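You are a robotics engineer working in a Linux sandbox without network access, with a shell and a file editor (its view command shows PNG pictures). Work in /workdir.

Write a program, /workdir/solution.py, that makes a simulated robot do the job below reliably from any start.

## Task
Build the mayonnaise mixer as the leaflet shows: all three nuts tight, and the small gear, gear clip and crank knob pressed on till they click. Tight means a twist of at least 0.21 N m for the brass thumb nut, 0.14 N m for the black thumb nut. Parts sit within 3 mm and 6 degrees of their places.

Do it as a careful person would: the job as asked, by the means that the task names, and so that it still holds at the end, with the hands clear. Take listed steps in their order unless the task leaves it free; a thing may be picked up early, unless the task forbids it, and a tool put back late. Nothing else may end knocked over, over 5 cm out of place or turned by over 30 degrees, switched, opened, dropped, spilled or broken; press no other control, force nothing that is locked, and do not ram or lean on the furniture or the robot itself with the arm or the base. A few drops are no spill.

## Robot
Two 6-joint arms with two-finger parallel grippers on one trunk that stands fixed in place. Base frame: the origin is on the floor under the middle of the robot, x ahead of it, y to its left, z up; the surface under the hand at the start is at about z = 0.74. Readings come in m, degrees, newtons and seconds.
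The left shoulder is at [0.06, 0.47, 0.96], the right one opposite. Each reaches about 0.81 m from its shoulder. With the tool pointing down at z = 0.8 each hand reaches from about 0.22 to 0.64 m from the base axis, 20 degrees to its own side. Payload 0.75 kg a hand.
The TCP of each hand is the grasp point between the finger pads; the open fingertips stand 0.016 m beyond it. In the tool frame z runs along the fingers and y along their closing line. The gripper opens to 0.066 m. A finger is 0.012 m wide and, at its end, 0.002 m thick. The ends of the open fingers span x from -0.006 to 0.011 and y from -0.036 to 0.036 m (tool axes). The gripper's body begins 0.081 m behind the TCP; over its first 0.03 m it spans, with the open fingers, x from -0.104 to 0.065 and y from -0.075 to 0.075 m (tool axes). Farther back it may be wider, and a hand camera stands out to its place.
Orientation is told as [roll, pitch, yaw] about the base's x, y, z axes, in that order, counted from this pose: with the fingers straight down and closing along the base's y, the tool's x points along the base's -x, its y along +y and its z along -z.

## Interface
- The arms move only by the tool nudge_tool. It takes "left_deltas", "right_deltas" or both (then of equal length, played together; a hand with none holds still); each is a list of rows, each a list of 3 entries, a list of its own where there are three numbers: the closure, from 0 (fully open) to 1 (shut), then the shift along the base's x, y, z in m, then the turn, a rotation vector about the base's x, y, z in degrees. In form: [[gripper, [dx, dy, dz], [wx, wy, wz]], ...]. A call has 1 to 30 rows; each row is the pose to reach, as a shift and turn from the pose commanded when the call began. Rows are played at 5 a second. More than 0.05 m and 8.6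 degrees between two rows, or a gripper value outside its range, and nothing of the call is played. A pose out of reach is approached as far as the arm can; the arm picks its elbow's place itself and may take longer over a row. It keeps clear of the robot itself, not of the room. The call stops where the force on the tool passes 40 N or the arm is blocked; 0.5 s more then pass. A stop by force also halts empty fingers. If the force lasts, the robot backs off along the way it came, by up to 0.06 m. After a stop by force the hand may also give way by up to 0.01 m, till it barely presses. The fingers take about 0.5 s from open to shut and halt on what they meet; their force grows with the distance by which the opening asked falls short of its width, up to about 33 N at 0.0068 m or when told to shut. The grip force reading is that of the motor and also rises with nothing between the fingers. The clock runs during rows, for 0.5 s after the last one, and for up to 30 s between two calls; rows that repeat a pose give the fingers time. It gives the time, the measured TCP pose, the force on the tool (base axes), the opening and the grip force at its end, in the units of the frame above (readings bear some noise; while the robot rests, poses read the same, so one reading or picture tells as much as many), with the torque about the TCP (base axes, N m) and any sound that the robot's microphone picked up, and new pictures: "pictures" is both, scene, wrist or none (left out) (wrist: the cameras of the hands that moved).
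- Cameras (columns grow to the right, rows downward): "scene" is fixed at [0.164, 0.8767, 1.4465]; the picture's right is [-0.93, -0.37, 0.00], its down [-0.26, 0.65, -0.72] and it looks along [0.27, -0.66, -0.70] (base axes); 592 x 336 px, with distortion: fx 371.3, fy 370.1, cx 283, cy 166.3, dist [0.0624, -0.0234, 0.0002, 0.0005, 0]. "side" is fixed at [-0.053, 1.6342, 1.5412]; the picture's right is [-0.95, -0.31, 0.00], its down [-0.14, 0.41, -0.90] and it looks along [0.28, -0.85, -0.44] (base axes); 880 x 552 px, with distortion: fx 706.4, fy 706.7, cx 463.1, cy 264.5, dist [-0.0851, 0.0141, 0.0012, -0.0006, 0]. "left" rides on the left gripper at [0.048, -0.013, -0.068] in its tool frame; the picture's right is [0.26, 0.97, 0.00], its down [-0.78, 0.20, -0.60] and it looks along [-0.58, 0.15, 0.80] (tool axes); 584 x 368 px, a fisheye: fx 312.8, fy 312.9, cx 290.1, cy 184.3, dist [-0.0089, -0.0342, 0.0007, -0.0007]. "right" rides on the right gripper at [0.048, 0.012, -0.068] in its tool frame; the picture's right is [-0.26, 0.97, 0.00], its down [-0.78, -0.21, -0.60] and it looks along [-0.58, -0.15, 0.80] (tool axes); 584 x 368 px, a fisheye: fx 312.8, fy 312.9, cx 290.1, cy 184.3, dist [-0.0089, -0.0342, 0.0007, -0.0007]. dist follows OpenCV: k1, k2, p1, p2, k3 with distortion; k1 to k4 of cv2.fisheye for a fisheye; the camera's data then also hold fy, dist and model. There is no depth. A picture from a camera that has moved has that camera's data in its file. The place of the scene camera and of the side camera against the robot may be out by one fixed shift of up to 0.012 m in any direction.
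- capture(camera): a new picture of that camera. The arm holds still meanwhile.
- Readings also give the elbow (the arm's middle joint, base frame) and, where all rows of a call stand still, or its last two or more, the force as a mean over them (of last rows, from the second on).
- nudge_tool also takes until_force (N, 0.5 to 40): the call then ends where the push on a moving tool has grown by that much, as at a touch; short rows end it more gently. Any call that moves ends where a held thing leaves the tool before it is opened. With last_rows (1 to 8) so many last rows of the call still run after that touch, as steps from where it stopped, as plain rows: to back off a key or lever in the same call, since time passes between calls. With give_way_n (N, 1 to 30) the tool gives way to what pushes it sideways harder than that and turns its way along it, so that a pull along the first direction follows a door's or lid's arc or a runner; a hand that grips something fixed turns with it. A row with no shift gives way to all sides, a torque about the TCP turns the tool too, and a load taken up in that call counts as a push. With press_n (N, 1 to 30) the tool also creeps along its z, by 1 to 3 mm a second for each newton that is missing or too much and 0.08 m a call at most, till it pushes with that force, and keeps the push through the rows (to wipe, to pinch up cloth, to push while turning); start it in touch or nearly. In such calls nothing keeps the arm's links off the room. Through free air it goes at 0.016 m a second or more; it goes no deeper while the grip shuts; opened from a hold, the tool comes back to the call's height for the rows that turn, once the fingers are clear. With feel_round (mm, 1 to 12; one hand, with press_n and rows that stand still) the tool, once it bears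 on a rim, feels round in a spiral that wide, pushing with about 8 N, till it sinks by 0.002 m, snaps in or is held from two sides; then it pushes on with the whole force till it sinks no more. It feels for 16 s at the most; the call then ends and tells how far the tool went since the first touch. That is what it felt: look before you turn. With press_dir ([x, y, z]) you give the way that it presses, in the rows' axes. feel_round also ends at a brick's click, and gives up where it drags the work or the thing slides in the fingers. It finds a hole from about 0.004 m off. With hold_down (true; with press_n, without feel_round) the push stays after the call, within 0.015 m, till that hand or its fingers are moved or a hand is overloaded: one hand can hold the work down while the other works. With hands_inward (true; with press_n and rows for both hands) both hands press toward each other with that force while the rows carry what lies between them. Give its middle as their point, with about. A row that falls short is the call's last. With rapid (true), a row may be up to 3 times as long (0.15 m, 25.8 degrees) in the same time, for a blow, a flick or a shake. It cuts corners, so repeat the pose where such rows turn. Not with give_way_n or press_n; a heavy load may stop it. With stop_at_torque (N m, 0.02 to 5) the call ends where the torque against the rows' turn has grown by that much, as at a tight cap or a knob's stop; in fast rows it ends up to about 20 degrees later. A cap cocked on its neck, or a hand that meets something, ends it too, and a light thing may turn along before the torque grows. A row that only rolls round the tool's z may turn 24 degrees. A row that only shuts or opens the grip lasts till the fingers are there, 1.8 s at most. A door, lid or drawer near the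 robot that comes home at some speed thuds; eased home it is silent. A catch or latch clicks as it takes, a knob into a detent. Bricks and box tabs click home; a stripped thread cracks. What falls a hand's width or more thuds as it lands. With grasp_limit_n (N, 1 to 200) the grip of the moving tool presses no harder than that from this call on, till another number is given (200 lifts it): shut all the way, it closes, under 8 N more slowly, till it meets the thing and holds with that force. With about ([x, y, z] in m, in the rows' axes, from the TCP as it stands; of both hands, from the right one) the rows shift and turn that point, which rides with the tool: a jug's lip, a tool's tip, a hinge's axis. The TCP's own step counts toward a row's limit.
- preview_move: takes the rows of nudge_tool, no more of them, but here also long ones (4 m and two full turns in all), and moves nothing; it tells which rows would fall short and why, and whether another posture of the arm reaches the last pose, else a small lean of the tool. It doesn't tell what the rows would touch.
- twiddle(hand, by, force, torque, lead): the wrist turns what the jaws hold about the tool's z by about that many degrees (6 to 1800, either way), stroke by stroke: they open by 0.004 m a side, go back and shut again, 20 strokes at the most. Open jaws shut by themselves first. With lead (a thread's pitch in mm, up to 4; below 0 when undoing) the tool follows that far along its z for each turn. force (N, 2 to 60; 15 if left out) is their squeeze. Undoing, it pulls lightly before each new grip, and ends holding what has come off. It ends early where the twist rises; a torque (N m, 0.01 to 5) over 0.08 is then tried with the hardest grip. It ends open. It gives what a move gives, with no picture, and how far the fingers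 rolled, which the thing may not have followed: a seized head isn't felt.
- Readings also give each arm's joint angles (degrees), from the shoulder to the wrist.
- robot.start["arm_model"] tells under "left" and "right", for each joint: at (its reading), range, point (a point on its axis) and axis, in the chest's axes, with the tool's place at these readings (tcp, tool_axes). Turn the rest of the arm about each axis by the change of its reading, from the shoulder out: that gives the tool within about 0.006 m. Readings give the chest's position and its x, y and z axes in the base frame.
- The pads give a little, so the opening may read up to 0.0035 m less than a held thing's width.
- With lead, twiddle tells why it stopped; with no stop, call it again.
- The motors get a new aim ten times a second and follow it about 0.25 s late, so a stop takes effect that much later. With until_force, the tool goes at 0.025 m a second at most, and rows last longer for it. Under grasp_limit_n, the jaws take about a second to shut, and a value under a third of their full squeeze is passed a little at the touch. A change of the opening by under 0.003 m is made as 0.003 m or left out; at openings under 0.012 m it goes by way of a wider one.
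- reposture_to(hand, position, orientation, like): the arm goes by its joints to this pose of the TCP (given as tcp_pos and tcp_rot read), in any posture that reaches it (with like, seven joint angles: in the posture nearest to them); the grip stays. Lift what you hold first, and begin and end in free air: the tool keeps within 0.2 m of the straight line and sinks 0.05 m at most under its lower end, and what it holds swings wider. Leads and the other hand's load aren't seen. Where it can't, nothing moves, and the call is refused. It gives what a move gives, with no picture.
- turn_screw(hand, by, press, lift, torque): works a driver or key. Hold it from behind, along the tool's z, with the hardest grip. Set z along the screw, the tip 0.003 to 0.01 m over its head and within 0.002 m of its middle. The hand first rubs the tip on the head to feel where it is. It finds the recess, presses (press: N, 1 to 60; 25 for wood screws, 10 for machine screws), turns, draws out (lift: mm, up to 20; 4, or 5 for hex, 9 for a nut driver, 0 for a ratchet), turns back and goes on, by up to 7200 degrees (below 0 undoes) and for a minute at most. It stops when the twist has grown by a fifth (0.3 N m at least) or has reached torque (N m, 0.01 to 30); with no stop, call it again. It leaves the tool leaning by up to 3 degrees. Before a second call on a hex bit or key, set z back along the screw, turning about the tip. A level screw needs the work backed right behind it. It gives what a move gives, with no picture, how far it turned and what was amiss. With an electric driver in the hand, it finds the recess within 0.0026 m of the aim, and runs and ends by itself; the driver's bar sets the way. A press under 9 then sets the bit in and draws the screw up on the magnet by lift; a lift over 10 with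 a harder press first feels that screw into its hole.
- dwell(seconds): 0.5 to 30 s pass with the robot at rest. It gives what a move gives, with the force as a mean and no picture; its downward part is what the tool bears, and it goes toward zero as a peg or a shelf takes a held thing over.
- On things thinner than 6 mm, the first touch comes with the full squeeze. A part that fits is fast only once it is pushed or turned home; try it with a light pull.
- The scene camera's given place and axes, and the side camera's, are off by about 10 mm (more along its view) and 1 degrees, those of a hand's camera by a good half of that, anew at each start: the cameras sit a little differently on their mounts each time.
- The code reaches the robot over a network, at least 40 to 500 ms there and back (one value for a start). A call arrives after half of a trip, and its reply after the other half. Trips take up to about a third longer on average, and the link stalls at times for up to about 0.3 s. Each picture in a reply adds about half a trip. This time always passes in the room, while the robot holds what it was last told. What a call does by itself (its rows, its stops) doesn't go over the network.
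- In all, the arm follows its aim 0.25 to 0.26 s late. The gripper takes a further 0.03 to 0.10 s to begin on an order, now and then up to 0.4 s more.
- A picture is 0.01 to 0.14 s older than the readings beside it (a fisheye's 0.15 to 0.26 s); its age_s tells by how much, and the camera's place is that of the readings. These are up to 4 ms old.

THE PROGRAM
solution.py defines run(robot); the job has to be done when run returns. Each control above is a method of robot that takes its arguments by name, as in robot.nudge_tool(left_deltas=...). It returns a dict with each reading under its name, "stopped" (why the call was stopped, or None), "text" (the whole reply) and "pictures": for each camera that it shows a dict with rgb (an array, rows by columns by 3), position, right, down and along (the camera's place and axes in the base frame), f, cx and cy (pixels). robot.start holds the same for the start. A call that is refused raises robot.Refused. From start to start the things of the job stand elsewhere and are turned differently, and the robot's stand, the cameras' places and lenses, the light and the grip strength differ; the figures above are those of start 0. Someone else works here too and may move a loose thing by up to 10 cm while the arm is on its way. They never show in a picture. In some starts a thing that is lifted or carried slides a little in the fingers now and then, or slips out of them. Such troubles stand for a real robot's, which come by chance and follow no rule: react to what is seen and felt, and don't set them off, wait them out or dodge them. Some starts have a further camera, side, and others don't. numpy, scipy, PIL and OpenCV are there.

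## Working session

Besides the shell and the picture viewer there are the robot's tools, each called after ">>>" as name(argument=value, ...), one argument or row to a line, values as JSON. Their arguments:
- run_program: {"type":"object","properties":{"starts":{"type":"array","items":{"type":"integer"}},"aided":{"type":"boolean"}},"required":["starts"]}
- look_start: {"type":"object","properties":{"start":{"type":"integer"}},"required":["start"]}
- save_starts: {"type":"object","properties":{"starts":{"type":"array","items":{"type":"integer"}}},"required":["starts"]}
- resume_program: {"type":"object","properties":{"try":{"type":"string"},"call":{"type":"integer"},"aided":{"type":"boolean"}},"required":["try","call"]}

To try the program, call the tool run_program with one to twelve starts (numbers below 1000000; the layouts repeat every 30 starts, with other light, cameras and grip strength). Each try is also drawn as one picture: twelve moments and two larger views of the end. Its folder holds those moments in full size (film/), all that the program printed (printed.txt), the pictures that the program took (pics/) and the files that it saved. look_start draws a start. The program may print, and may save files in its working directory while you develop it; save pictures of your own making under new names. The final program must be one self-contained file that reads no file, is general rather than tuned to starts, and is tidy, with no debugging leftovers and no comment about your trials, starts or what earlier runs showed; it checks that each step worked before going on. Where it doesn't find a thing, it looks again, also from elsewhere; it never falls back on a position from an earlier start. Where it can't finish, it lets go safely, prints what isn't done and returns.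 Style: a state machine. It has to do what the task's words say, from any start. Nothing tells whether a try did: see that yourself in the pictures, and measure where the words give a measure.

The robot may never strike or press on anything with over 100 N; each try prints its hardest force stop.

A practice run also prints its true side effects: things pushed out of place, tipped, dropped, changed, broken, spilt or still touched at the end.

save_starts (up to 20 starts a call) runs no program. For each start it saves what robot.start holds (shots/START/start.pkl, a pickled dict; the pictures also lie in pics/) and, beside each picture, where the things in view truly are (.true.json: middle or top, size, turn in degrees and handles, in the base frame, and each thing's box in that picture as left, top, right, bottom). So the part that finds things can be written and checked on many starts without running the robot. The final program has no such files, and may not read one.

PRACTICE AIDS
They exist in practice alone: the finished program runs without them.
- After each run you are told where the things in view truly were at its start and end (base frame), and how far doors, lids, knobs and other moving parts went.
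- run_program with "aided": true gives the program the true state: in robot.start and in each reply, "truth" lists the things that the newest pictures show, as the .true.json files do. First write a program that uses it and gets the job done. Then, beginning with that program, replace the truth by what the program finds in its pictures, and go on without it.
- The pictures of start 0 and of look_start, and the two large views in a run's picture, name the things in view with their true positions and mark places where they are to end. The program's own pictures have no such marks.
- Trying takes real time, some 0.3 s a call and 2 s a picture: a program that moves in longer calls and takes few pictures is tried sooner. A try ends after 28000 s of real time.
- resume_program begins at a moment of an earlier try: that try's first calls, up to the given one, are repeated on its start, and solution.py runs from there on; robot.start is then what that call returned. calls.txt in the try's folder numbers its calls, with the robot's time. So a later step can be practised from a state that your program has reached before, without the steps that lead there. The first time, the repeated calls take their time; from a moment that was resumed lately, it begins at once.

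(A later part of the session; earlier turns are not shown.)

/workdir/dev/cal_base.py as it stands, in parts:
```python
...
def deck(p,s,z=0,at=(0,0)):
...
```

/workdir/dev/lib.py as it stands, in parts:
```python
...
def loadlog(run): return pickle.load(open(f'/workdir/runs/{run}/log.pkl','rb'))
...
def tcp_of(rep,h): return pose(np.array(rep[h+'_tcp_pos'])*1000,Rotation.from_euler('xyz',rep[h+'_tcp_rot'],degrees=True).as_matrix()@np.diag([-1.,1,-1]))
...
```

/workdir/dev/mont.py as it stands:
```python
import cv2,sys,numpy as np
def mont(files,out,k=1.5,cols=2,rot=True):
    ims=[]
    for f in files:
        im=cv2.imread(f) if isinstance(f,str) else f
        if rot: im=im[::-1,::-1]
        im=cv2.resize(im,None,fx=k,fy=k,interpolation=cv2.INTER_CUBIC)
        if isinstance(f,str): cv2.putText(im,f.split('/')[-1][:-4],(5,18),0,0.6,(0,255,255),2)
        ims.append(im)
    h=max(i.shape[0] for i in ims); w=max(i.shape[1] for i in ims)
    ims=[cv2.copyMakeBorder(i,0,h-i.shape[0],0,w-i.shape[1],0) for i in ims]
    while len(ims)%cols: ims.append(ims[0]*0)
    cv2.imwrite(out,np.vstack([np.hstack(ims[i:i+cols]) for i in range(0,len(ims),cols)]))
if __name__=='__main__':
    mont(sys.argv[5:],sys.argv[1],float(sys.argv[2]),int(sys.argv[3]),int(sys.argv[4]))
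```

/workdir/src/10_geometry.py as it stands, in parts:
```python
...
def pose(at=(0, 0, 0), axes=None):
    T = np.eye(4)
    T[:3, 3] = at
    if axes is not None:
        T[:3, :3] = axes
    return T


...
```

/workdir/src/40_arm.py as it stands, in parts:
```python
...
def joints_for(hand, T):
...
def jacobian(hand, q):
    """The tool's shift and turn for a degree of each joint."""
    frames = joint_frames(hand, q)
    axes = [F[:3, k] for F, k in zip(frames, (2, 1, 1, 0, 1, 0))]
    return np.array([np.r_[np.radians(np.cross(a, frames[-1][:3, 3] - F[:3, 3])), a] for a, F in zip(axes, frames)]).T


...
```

```bash
cd /workdir
cat > dev/t.py <<'E'
exec(open('/workdir/dev/lib.py').read())
L=loadlog('007_start0')
for h in('left','right'):
  for pi in range(3):
    E=[e for e in L if e.get('tag') in(f'stair{pi}',f'dither{pi}')]
    d=[];tau=[]
    for e in E:
        q=joints_for(h,tcp_of(e['rep'],h)); qc=joints_for(h,pose(e['cmd'][h][0]*1000,e['cmd'][h][1]))
        J=jacobian(h,q); w=np.r_[e['rep'][h+'_contact_force'],e['rep'][h+'_torque']]
        tau.append(np.degrees(J[:3].T@w[:3])/1000+J[3:].T@w[3:]); d.append(qc-q)
    d=np.array(d);tau=np.array(tau)
    K=[np.polyfit(d[:,j],tau[:,j],1) for j in range(6)]
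    print(h,pi,'K',np.array([k[0] for k in K]),'res',np.array([np.std(tau[:,j]-np.polyval(K[j],d[:,j])) for j in range(6)]),'tau lo',np.percentile(tau,12,axis=0),'hi',np.percentile(tau,88,axis=0))
    if h=='left' and pi==1:
        for a,b in zip(d[:32],tau): print('    ',a,b)
E
python3 dev/t.py
```

```text
left 0 K [-0.68 -1.69 -2.5  -0.71 -1.47 -0.22] res [0.14 0.32 0.62 0.18 0.26 0.05] tau lo [-0.31 -0.69 -1.09 -0.27 -0.46 -0.09] hi [0.22 1.27 1.21 0.26 0.19 0.1 ]
left 1 K [-0.59 -1.85 -1.55 -0.54 -1.6  -0.24] res [0.26 0.65 0.88 0.15 0.49 0.06] tau lo [-0.32 -1.14 -1.53 -0.21 -0.87 -0.1 ] hi [0.34 1.73 1.18 0.21 0.53 0.11]
     [-0.37  0.09  0.12  0.75  0.09 -0.21] [-0.14 -1.14 -1.58 -0.16 -0.81 -0.12]
     [-0.21  0.25 -0.    0.59  0.25 -0.2 ] [ 0.22 -1.07 -1.07 -0.02 -0.29 -0.1 ]
     [-0.12  0.4  -0.27  0.52  0.28  0.01] [-0.38 -0.91 -0.37 -0.21  0.1  -0.01]
     [ 0.01  0.47 -0.18  0.74  0.22 -0.26] [-0.65 -1.3  -0.94 -0.38 -0.18 -0.11]
     [-0.14  0.64 -0.47  0.55  0.45 -0.37] [ 0.18 -1.15 -0.95  0.04 -0.19 -0.04]
     [-0.01  0.54 -0.58  0.67  0.36 -0.14] [ 0.25 -1.43 -1.15  0.02 -0.27 -0.12]
     [-0.    0.69 -0.78  0.88  0.61 -0.03] [-0.31 -0.94 -0.82 -0.16 -0.21 -0.09]
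     [ 0.14  0.62 -0.54  0.5   0.46  0.14] [-0.28 -1.37 -1.23 -0.21 -0.38 -0.1 ]
     [-0.17  0.36 -0.88  0.32  0.27 -0.36] [-0.14  0.22  1.15 -0.04  0.76  0.03]
     [-0.35  0.25 -1.2   0.49  0.28 -0.56] [-0.04 -0.19  0.25  0.05  0.36 -0.02]
     [-0.46 -0.   -1.23  0.4   0.35 -0.38] [ 0.03  0.62  0.3   0.05 -0.04  0.06]
     [-0.38 -0.1  -1.56  0.28  0.27 -0.41] [-0.08  1.71  1.93  0.09  0.74  0.13]
     [-0.49 -0.35 -1.18  0.35  0.03 -0.65] [0.34 1.14 1.34 0.26 0.53 0.11]
     [-0.57 -0.5  -1.05  0.33  0.05 -0.75] [0.18 1.66 1.65 0.2  0.49 0.1 ]
     [-0.52 -0.57 -1.39  0.51  0.26 -0.73] [-0.2   1.14  0.64  0.04  0.03  0.12]
     [-0.61 -0.77 -1.13  0.68 -0.11 -0.86] [0.44 1.74 1.19 0.28 0.16 0.08]
     [-0.45 -0.79 -1.11  0.45  0.4  -0.82] [ 0.3   0.83 -0.9   0.21 -1.12  0.09]
     [-0.57 -0.8  -1.34  0.41  0.24 -0.46] [0.15 1.93 1.18 0.17 0.05 0.09]
     [-0.67 -0.96 -1.03  0.66 -0.11 -0.72] [ 0.09  1.72  0.95  0.22 -0.01  0.11]
     [-0.5  -0.84 -1.29  0.4   0.14 -0.67] [ 0.06  1.28  0.58  0.15 -0.1   0.13]
     [-0.62 -0.9  -1.25  0.54  0.17 -0.85] [-0.14  1.81  0.82  0.1  -0.25  0.09]
     [-0.44 -0.83 -1.23  0.57  0.09 -0.72] [ 0.01  1.84  1.06  0.06 -0.    0.13]
     [-0.53 -1.01 -1.01  0.67  0.08 -0.37] [ 0.47  1.58  0.43  0.29 -0.37  0.11]
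     [-0.48 -0.84 -1.23  0.48  0.35 -0.57] [ 0.4   1.92  0.3   0.27 -0.63  0.11]
     [-0.29 -0.64 -0.99  0.63  0.7  -0.26] [ 0.34 -0.09 -2.24  0.1  -1.78  0.08]
     [-0.14 -0.41 -0.81  0.5   0.57 -0.13] [ 0.32  0.52 -0.35  0.01 -0.62 -0.09]
     [-0.02 -0.26 -0.51  0.76  0.53  0.11] [-0.07 -0.6  -1.51 -0.14 -1.01 -0.08]
     [ 0.04 -0.14 -0.22  0.86  0.29 -0.19] [-0.71 -0.95 -1.78 -0.38 -1.   -0.08]
     [ 0.13  0.06 -0.12  0.73 -0.12 -0.03] [-0.35  0.61  1.31 -0.25  0.73 -0.09]
     [ 0.02  0.27 -0.27  0.69  0.31 -0.11] [ 0.33 -1.96 -1.86  0.04 -0.57 -0.13]
     [ 0.08  0.43 -0.51  0.55  0.09  0.11] [-0.31 -0.33  0.43 -0.08  0.53 -0.1 ]
     [ 0.18  0.46 -0.52  0.5   0.37  0.24] [-0.2  -0.83 -0.01 -0.2   0.34 -0.1 ]
left 2 K [-0.59 -1.93 -2.07 -0.5  -1.82 -0.24] res [0.28 0.83 1.15 0.12 0.7  0.06] tau lo [-0.49 -1.13 -1.87 -0.19 -1.3  -0.11] hi [0.27 2.08 1.7  0.18 0.72 0.11]
right 0 K [-0.72 -1.76 -1.88 -0.8  -0.62 -0.19] res [0.14 0.32 0.58 0.15 0.27 0.07] tau lo [-0.27 -0.78 -1.08 -0.26 -0.41 -0.11] hi [0.24 1.33 1.29 0.24 0.22 0.11]
right 1 K [-0.68 -1.49 -2.08 -0.65 -1.08 -0.23] res [0.25 0.65 1.05 0.12 0.75 0.07] tau lo [-0.21 -1.01 -1.46 -0.16 -1.12 -0.11] hi [0.36 1.89 1.52 0.21 0.73 0.11]
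right 2 K [-0.75 -1.45 -2.27 -0.48 -1.12 -0.23] res [0.36 0.85 1.27 0.15 0.74 0.06] tau lo [-0.5  -1.14 -1.66 -0.23 -1.14 -0.11] hi [0.45 2.15 2.05 0.19 0.98 0.12]
```

```bash
cd /workdir && ls -la . src dev runs && cat src/10_geometry.py src/40_arm.py
```

```text
.:
total 48
drwxr-xr-x  9 agent agent 4096 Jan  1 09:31 .
drwxr-xr-x 22 root  root  4096 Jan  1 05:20 ..
drwxr-xr-x  2 agent agent 4096 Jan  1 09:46 dev
drwxr-xr-x  2 agent agent 4096 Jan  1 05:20 pics
drwxr-xr-x 10 agent agent 4096 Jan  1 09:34 runs
drwxr-xr-x 32 agent agent 4096 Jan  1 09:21 shots
-rw-r--r--  1 agent agent 4772 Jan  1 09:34 solution.py
drwxr-xr-x  2 agent agent 4096 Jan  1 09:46 src
drwxr-xr-x  3 agent agent 4096 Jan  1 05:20 start0
drwxr-xr-x  2 agent agent 4096 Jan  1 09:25 v

dev:
total 744
drwxr-xr-x 2 agent agent   4096 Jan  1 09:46 .
drwxr-xr-x 9 agent agent   4096 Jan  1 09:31 ..
-rw-r--r-- 1 agent agent 700079 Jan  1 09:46 armdata.pkl
-rw-r--r-- 1 agent agent   3751 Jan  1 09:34 base0.py
-rw-r--r-- 1 agent agent   8779 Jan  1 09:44 base_par.pkl
-rw-r--r-- 1 agent agent   3240 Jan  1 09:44 cal_base.py
-rw-r--r-- 1 agent agent   1036 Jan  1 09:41 cal_base2.py
-rw-r--r-- 1 agent agent    513 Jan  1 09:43 cal_base3.py
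-rw-r--r-- 1 agent agent    993 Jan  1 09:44 cal_base4.py
-rw-r--r-- 1 agent agent   2123 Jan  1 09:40 cal_finger.py
-rw-r--r-- 1 agent agent   5226 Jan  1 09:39 lib.py
-rw-r--r-- 1 agent agent    770 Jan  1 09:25 mont.py
-rw-r--r-- 1 agent agent    852 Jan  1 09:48 t.py

runs:
total 40
drwxr-xr-x 10 agent agent 4096 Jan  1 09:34 .
drwxr-xr-x  9 agent agent 4096 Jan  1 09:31 ..
drwxr-xr-x  4 agent agent 4096 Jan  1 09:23 003_start0
drwxr-xr-x  4 agent agent 4096 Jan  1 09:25 004_start0
drwxr-xr-x  4 agent agent 4096 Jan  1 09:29 005_start0
drwxr-xr-x  4 agent agent 4096 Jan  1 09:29 005_start1
drwxr-xr-x  4 agent agent 4096 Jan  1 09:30 005_start6
drwxr-xr-x  4 agent agent 4096 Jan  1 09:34 006_start0
drwxr-xr-x  4 agent agent 4096 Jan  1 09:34 006_start6
drwxr-xr-x  4 agent agent 4096 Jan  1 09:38 007_start0

src:
total 36
drwxr-xr-x 2 agent agent  4096 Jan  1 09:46 .
drwxr-xr-x 9 agent agent  4096 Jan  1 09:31 ..
-rw-r--r-- 1 agent agent  2020 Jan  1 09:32 10_geometry.py
-rw-r--r-- 1 agent agent 13728 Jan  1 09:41 20_vision.py
-rw-r--r-- 1 agent agent  1045 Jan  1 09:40 30_shapes.py
-rw-r--r-- 1 agent agent  2421 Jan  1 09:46 40_arm.py
from dataclasses import dataclass

import cv2
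import numpy as np
from scipy.spatial import ConvexHull
from scipy.spatial.transform import Rotation

# ----------------------------------------------------------------------------
# Geometry. Lengths are in millimetres and angles in degrees; a pose is a 4 x 4 matrix.
# ----------------------------------------------------------------------------
X, Y, Z = np.eye(3)


def unit(v):
    v = np.asarray(v, float)
    return v / np.maximum(np.linalg.norm(v, axis=-1, keepdims=True), 1e-12)


def norm(v):
    return float(np.linalg.norm(v))


def angle(a, b):
    return float(np.degrees(np.arccos(np.clip(unit(a) @ unit(b), -1, 1))))


def wrap(degrees, period=360.0):
    return (degrees + period / 2) % period - period / 2


def heading(v):
    return float(np.degrees(np.arctan2(v[1], v[0])))


def pose(at=(0, 0, 0), axes=None):
    T = np.eye(4)
    T[:3, 3] = at
    if axes is not None:
        T[:3, :3] = axes
    return T


def shift(x=0.0, y=0.0, z=0.0):
    return pose((x, y, z))


def turn(vector, about=(0, 0, 0)):
    """The turn by a rotation vector about a point."""
    R = cv2.Rodrigues(np.radians(np.asarray(vector, float)))[0]
    return pose(about - R @ np.asarray(about, float), R)


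def turn_of(T):
    return Rotation.from_matrix(T[:3, :3]).as_rotvec(degrees=True)


def inv(T):
    return pose(-T[:3, :3].T @ T[:3, 3], T[:3, :3].T)


def apply(T, points):
    return np.asarray(points, float) @ T[:3, :3].T + T[:3, 3]


def swing(a, b, about=(0, 0, 0)):
    """The shortest turn that takes direction a to direction b."""
    axis = np.cross(a, b)
    if norm(axis) < 1e-9:
        axis = np.cross(a, X if abs(unit(a)[0]) < 0.9 else Y)
    return turn(unit(axis) * angle(a, b), about)


def blend(A, B, share):
    return pose(A[:3, 3] + share * (B[:3, 3] - A[:3, 3]), (turn(share * turn_of(B @ inv(A))) @ A)[:3, :3])


def gap(A, B):
    """Distance and angle between two poses."""
    return norm(A[:3, 3] - B[:3, 3]), norm(turn_of(A @ inv(B)))


# ----------------------------------------------------------------------------
# The arms: kinematics, and what the pictures have taught about their errors.
# ----------------------------------------------------------------------------
DOWN = np.diag([-1.0, 1.0, -1.0])
SIDE = {'left': 1, 'right': -1}
UPPER_ARM, FOREARM, HAND, CRANK = np.hypot(300, 60), 300.0, 200.0, np.degrees(np.arctan2(60, 300))
FLANGE = pose(axes=np.array([[0, 0, 1.0], [0, 1, 0], [-1, 0, 0]]))


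def shoulder(hand):
    return np.array([60.0, 470.0 * SIDE[hand], 960.0])


def joint_frames(hand, q):
    """The frames after each of the six joints, and the tool's."""
    frames = [pose(shoulder(hand)) @ turn(q[0] * Z)]
    frames.append(frames[-1] @ turn((q[1] + CRANK) * Y))
    frames.append(frames[-1] @ shift(z=UPPER_ARM) @ turn((q[2] - CRANK - 90) * Y))
    frames.append(frames[-1] @ shift(x=FOREARM) @ turn(q[3] * X))
    frames.append(frames[-1] @ turn(q[4] * Y))
    frames.append(frames[-1] @ turn(q[5] * X))
    return frames + [frames[-1] @ shift(x=HAND) @ FLANGE]


def tool_at(hand, q):
    return joint_frames(hand, q)[-1]


def slack(hand, T):
    """How much farther the wrist could go before the arm is stretched."""
    return UPPER_ARM + FOREARM - norm(apply(T, -HAND * Z) - shoulder(hand))


def joints_for(hand, T):
    way = apply(T, -HAND * Z) - shoulder(hand)
    far = min(norm(way), UPPER_ARM + FOREARM - 1e-6)
    bend = 180 - np.degrees(np.arccos(np.clip((UPPER_ARM ** 2 + FOREARM ** 2 - far ** 2) / (2 * UPPER_ARM * FOREARM), -1, 1)))
    lift = np.degrees(np.arccos(np.clip((UPPER_ARM ** 2 + far ** 2 - FOREARM ** 2) / (2 * UPPER_ARM * far), -1, 1)))
    q = [heading(way), angle(way, Z) - lift - CRANK, bend + CRANK]
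    M = (inv(turn(q[0] * Z) @ turn((q[1] + q[2] - 90) * Y)) @ T @ inv(FLANGE))[:3, :3]
    wrist = [np.arctan2(M[1, 0], -M[2, 0]), np.arccos(np.clip(M[0, 0], -1, 1)), np.arctan2(M[0, 1], M[0, 2])]
    return np.r_[q, np.degrees(wrist)]


def jacobian(hand, q):
    """The tool's shift and turn for a degree of each joint."""
    frames = joint_frames(hand, q)
    axes = [F[:3, k] for F, k in zip(frames, (2, 1, 1, 0, 1, 0))]
    return np.array([np.r_[np.radians(np.cross(a, frames[-1][:3, 3] - F[:3, 3])), a] for a, F in zip(axes, frames)]).T


def twist(A, B):
    """The shift and turn from pose B to pose A, in the room's axes."""
    return np.r_[A[:3, 3] - B[:3, 3], turn_of(A @ inv(B))]
```

```bash
cd /workdir && cat src/20_vision.py src/30_shapes.py
```

```text
# ----------------------------------------------------------------------------
# Pictures, shapes, and fitting a shape's edges to a picture.
# ----------------------------------------------------------------------------
class View:
    """A picture with its lens and the camera's pose."""

    def __init__(self, picture):
        self.rgb = picture['rgb']
        self.height, self.width = self.rgb.shape[:2]
        self.focal = np.array([picture['f'], picture.get('fy', picture['f'])])
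        self.centre = np.array([picture['cx'], picture['cy']])
        self.dist = np.array(picture.get('dist', np.zeros(5)), float)
        self.fisheye = picture.get('model') == 'fisheye'
        axes = np.column_stack([picture['right'], picture['down'], picture['along']])
        self.pose = pose(np.array(picture['position']) * 1000, Rotation.from_matrix(axes).as_matrix())
        self.smooth = cv2.GaussianBlur(self.rgb.astype(np.float32), (0, 0), 0.6)
        self.blockers = []
        self.maps = None

    def project(self, points):
        p = apply(inv(self.pose), points)
        k = self.dist
        if self.fisheye:
            r = np.hypot(p[..., 0], p[..., 1]) + 1e-9
            t = np.minimum(np.arctan2(r, p[..., 2]), 1.3)
            s = t * t
            flat = p[..., :2] * (t * (1 + s * (k[0] + s * (k[1] + s * (k[2] + s * k[3])))) / r)[..., None]
        else:
            flat = p[..., :2] / np.maximum(p[..., 2:], 1.0)
            s = np.minimum((flat ** 2).sum(-1, keepdims=True), 1.5)
            flat = flat * (1 + s * (k[0] + s * k[1]))
        return flat * self.focal + self.centre

    def rays(self, pixels):
        flat = (np.asarray(pixels, float) - self.centre) / self.focal
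        r = np.linalg.norm(flat, axis=-1, keepdims=True) + 1e-9
        k = self.dist if self.fisheye else [self.dist[0], self.dist[1], 0, 0]
        t = r
        for _ in range(12):
            s = np.minimum(t * t, 1.7)
            t = r / (1 + s * (k[0] + s * (k[1] + s * (k[2] + s * k[3]))))
        t = t if self.fisheye else np.arctan(t)
        return np.concatenate([flat / r * np.sin(t), np.cos(t)], -1) @ self.pose[:3, :3].T

    def at_height(self, pixels, z):
        rays = self.rays(pixels)
        return self.pose[:3, 3] + rays * ((z - self.pose[2, 3]) / np.minimum(rays[..., 2:], -1e-3))

    def inside(self, pixels, margin=3):
        ok = ((pixels >= margin) & (pixels < np.array([self.width, self.height]) - 1 - margin)).all(-1)
        if self.fisheye:
            ok &= np.linalg.norm((pixels - self.centre) / self.focal, axis=-1) < 0.98
        return ok

    def sample(self, pixels, image=None):
        flat = np.asarray(pixels, np.float32).reshape(-1, pixels.shape[-2], 2)
        image = self.smooth if image is None else image
        got = cv2.remap(image, flat[..., 0], flat[..., 1], cv2.INTER_LINEAR, borderMode=cv2.BORDER_REPLICATE)
        return got.reshape(pixels.shape[:-1] + image.shape[2:])


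class Shape:
    """Points on a thing's edges, and the solids that hide them. An edge with a radius is seen by its outline."""

    def __init__(self, spacing=1.5):
        self.spacing = spacing
        self.edges = np.zeros((0, 8))    # point, tangent, radius of the rounding, weight
        self.tubes = []
        self.hulls = []

    def curve(self, points, tangents, radius=0.0, weight=1.0):
        ones = np.ones(len(points))
        for side in ((1, -1) if np.any(radius) else (1,)):
            rows = np.column_stack([points, unit(tangents) * ones[:, None], side * radius * ones, weight * ones])
            self.edges = np.vstack([self.edges, rows])
        return self

    def line(self, a, b, radius=0.0, weight=1.0, end_radius=None):
        a, b = np.array(a, float), np.array(b, float)
        count = max(2, int(norm(b - a) / self.spacing + 0.43))
        share = (np.arange(count) + 0.5) / count
        if end_radius is not None:
            radius = radius + share * (end_radius - radius)
        return self.curve(a + share[:, None] * (b - a), b - a, radius, weight)

    def outline(self, corners, z, radius=0.0, weight=1.0):
        for a, b in zip(corners, corners[1:] + corners[:1]):
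            self.line((*a, z), (*b, z), radius, weight)
        return self

    def circle(self, r, z, at=(0, 0), radius=0.0, weight=1.0):
        a = np.linspace(0, 2 * np.pi, max(16, int(2 * np.pi * r / self.spacing)), endpoint=False)
        points = np.column_stack([at[0] + r * np.cos(a), at[1] + r * np.sin(a), z + 0 * a])
        return self.curve(points, np.column_stack([-np.sin(a), np.cos(a), 0 * a]), radius, weight)

    def tube(self, r, z0, z1, at=(0, 0), bore=0.0):
        self.tubes.append((at[0], at[1], z0, z1, r, bore))
        return self

    def rod(self, r, z0, z1, at=(0, 0), bore=0.0, weight=1.0):
        return self.line((*at, z0), (*at, z1), r, weight).tube(r, z0, z1, at, bore)

    def hull(self, corners):
        self.hulls.append(np.unique(ConvexHull(corners).equations.round(6), axis=0))
        return self

    def box(self, x0, x1, y0, y1, z0, z1):
        return self.hull([(x, y, z) for x in (x0, x1) for y in (y0, y1) for z in (z0, z1)])

    def add(self, other, z=0.0, at=(0, 0)):
        """Takes in another shape, shifted to its place."""
        offset = np.array([*at, z])
        self.edges = np.vstack([self.edges, other.edges + np.r_[offset, np.zeros(5)]])
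        self.tubes += [(x + at[0], y + at[1], a + z, b + z, r, bore) for x, y, a, b, r, bore in other.tubes]
        self.hulls += [np.column_stack([h[:, :3], h[:, 3] - h[:, :3] @ offset]) for h in other.hulls]
        return self

    def contour(self, eye):
        """The edge points as seen from the eye, all in the shape's own frame."""
        points, tangents, radius = self.edges[:, :3], self.edges[:, 3:6], self.edges[:, 6:7]
        to_eye = eye - points
        to_eye -= (to_eye * tangents).sum(1, keepdims=True) * tangents
        share = np.minimum(np.abs(radius) / (np.linalg.norm(to_eye, axis=1, keepdims=True) + 1e-9), 0.999)
        to_eye = unit(to_eye)
        return points + np.abs(radius) * share * to_eye + radius * np.sqrt(1 - share ** 2) * np.cross(tangents, to_eye)

    def hides(self, points, eye, skin=0.25):
        """Which points are hidden from the eye. The solids are taken smaller by the skin."""
        way = eye - points
        way = np.where(np.abs(way) < 1e-9, 1e-9, way)
        hidden = np.zeros(len(points), bool)
        for x, y, z0, z1, r, bore in self.tubes:
            p, w = points[:, :2] - (x, y), way[:, :2]
            a, b = (w * w).sum(1), (p * w).sum(1)
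            root = np.sqrt(np.maximum(b * b - a * ((p * p).sum(1) - (r - skin) ** 2), 0))
            low, high = (z0 + skin - points[:, 2]) / way[:, 2], (z1 - skin - points[:, 2]) / way[:, 2]
            enter = np.maximum(np.maximum((-b - root) / a, np.minimum(low, high)), 0)
            leave = np.minimum(np.minimum((-b + root) / a, np.maximum(low, high)), 1)
            out = np.maximum(*(np.linalg.norm(p + t[:, None] * w, axis=1) for t in (enter, leave)))
            hidden |= (enter < leave) & (out > (bore + skin if bore else -1))
        for planes in self.hulls:
            rate = way @ planes[:, :3].T
            t = -(points @ planes[:, :3].T + planes[:, 3] + skin) / np.where(np.abs(rate) < 1e-9, 1e-9, rate)
            hidden |= np.where(rate < 0, t, 0).max(1, initial=0) < np.where(rate >= 0, t, 1).min(1, initial=1)
        return hidden


def hidden_in(view, points, others=()):
    """Which points are hidden by the fingers or by other (shape, pose) pairs."""
    eye = view.pose[:3, 3]
    hidden = np.zeros(len(points), bool)
    for shape, T in [(shape, view.pose @ T) for shape, T in view.blockers] + list(others):
        back = inv(T)
        hidden |= shape.hides(apply(back, points), apply(back, eye), skin=-0.8)
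    return hidden


def seen_edges(view, shape, T, others=()):
    """The shape's visible edge points: their numbers, places in its frame, pixels and normals in the picture."""
    eye = apply(inv(T), view.pose[:3, 3])
    points = shape.contour(eye)
    pixels = view.project(apply(T, points))
    along = view.project(apply(T, points + 0.2 * shape.edges[:, 3:6])) - pixels
    ok = view.inside(pixels) & (np.linalg.norm(along, axis=1) * np.linalg.norm(points - eye, axis=1) > 12)
    ok[ok] = ~shape.hides(points[ok], eye)
    ok[ok] = ~hidden_in(view, apply(T, points[ok]), others)
    return np.flatnonzero(ok), points[ok], pixels[ok], unit(along[ok])[:, ::-1] * (1, -1)


def edges_across(view, pixels, normals, reach):
    """Along each normal: the offsets in pixels at which the picture has an edge, and how clear each is (0 to 1)."""
    steps = np.arange(-reach - 1, reach + 1.01, 0.5)
    line = pixels[:, None] + steps[None, :, None] * normals[:, None]
    aside = 1.2 * normals[:, None, ::-1] * (1, -1)
    left, middle, right = (view.sample(line + side * aside) for side in (-1, 0, 1))
    profile = (left + middle + right) / 3
    slope = np.linalg.norm(profile[:, 2:] - profile[:, :-2], axis=2)
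    skew = np.linalg.norm(right - left, axis=2)[:, 2:-2] / 2.4
    before, here, after = slope[:, :-2], slope[:, 1:-1], slope[:, 2:]
    peak = (here >= before) & (here > after)
    offsets = steps[2:-2] + 0.25 * (before - after) / np.where(peak, before - 2 * here + after, -1e9)
    strength = np.maximum(here - 1.5 * skew - 1.5, 0) * peak
    return offsets, strength / (strength + 10)


@dataclass
class Fit:
    pose: np.ndarray
    score: float       # the share of the expected edges that the picture has
    count: int
    spread: np.ndarray    # covariance of shift and turn, in the shape's axes


def nudged(T, step, pivot):
    return T @ shift(*step[:3]) @ turn(step[3:], pivot)


def fit_shape(view, shape, guess, doubt, reach=6.0, others=(), start=None, pivot=(0, 0, 0)):
    """Moves the shape so that its edges lie on the picture's. Doubt: how far the guess may be off along and
    about its own axes; reach: how far, in pixels, the start may be off."""
    T = guess if start is None else start
    pivot = np.asarray(pivot, float)
    prior = np.diag(1 / np.square(np.asarray(doubt, float) + 1e-3))
    result = Fit(T, 0.0, 0, np.linalg.inv(prior))
    for width in sorted({reach, *(w for w in (8.0, 4.0, 2.5, 2.0) if w < reach)}, reverse=True):
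        index, points, pixels, normals = seen_edges(view, shape, T, others)
        if len(index) < 8:
            return result
        offsets, clear = edges_across(view, pixels, normals, np.ceil(width + 1))
        slopes = np.column_stack([((view.project(apply(nudged(T, step, pivot), points)) - pixels) * normals).sum(1)
                                  for step in 0.01 * np.eye(6)]) / 0.01
        off = inv(guess) @ T
        so_far = np.r_[apply(off, pivot) - pivot, turn_of(off)]
        weights = shape.edges[index, 7] * min(1.0, 150 / len(index))
        step = np.zeros(6)
        for sigma in np.geomspace(width / 2, max(width / 4.5, 0.45), 5):
            miss = offsets - (slopes @ step)[:, None]
            likely = clear * np.exp(-0.5 * (miss / sigma) ** 2)
            total = likely.sum(1)
            trust = weights / (total + 0.25) / sigma ** 2
            normal = (slopes * (trust * total)[:, None]).T @ slopes + prior
            step += np.linalg.solve(normal, slopes.T @ (trust * (likely * miss).sum(1)) - prior @ (so_far + step))
        T = nudged(T, step, pivot)
        found = (np.minimum(1.6 * clear, 1) * np.exp(-0.5 * ((offsets - (slopes @ step)[:, None]) / 0.8) ** 2)).max(1)
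        result = Fit(T, float(found @ weights / weights.sum()), len(index), np.linalg.inv(normal))
    return result


def edge_maps(view):
    """For eight directions: how clearly the picture has an edge across that direction at or next to each pixel."""
    if view.maps is None:
        dx, dy = (cv2.Sobel(view.smooth, cv2.CV_32F, a, 1 - a) / 8 for a in (1, 0))
        xx, xy, yy = (dx * dx).sum(2), (dx * dy).sum(2), (dy * dy).sum(2)
        view.maps = []
        for a in np.arange(8) * np.pi / 8:
            c, s = np.float32(np.cos(a)), np.float32(np.sin(a))
            across = np.maximum(c * c * xx + 2 * c * s * xy + s * s * yy, 0)
            strength = np.maximum(np.sqrt(across) - 1.5 * np.sqrt(np.maximum(xx + yy - across, 0)) - 2, 0)
            view.maps.append(cv2.GaussianBlur(cv2.dilate(strength / (strength + 8), np.ones((3, 3))), (0, 0), 1.0))
    return view.maps


def slide_shape(view, shape, T, radius, others=(), count=1):
    """Slides the shape's outline over the picture. Gives (score, pose) for the places where it matches best."""
    index, points, pixels, normals = seen_edges(view, shape, T, others)
    if len(index) < 8:
        return []
    maps, radius, skip = edge_maps(view), int(radius), max(1, len(index) // 250)
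    total = np.zeros((2 * radius + 1,) * 2, np.float32)
    bins = np.round(np.arctan2(normals[:, 1], normals[:, 0]) * 8 / np.pi).astype(int) % 8
    weights = shape.edges[index, 7]
    for (u, v), k, weight in zip(np.round(pixels[::skip]).astype(int) - radius, bins[::skip], weights[::skip]):
        patch = maps[k][max(v, 0):v + 2 * radius + 1, max(u, 0):u + 2 * radius + 1]
        total[max(-v, 0):max(-v, 0) + patch.shape[0], max(-u, 0):max(-u, 0) + patch.shape[1]] += weight * patch
    total /= weights[::skip].sum()
    rows, columns = np.nonzero(total >= cv2.dilate(total, np.ones((7, 7))))
    middle, eye = pixels.mean(0), view.pose[:3, 3]
    ray, distance = view.rays(middle), np.linalg.norm(apply(T, points) - eye, axis=1).mean()
    return [(float(total[rows[i], columns[i]]),
             pose(distance * (view.rays(middle + (columns[i] - radius, rows[i] - radius)) - ray)) @ T)
            for i in np.argsort(-total[rows, columns])[:count]]


# ----------------------------------------------------------------------------
# The shapes of the fingers, the mixer's base and its parts.
# ----------------------------------------------------------------------------
def finger_shape(opening):
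    """Both fingers in the tool frame."""
    s = Shape()
    for side in (1, -1):
        def at(x, y, z):
            return np.array([x, side * (y + opening / 2), z])
        near, far, near_out, far_out = at(8.9, -0.2, 14.4), at(-1, -0.2, 14.4), at(8.9, 1.4, 14.4), at(-1, 1.4, 14.4)
        knee, knee_out, back = at(16.4, 3.9, -24), at(16.4, 18.9, -24), at(-20.3, 5.1, -40)
        s.line(near, far, weight=2).line(near_out, knee_out).line(far, back).line(near, knee, weight=0.5)
        s.hull([near, far, near_out, far_out, knee, knee_out, back, at(-31, 8, -70), at(-31, 32, -70),
                at(19, 8, -70), at(19, 32, -70)])
        s.hull([at(x, y, z) for x, z in ((16, -24), (23, -31), (26.5, -40), (25, -52), (10, -60), (5, -30))
                for y in (4.5, 25)])
    return s
```

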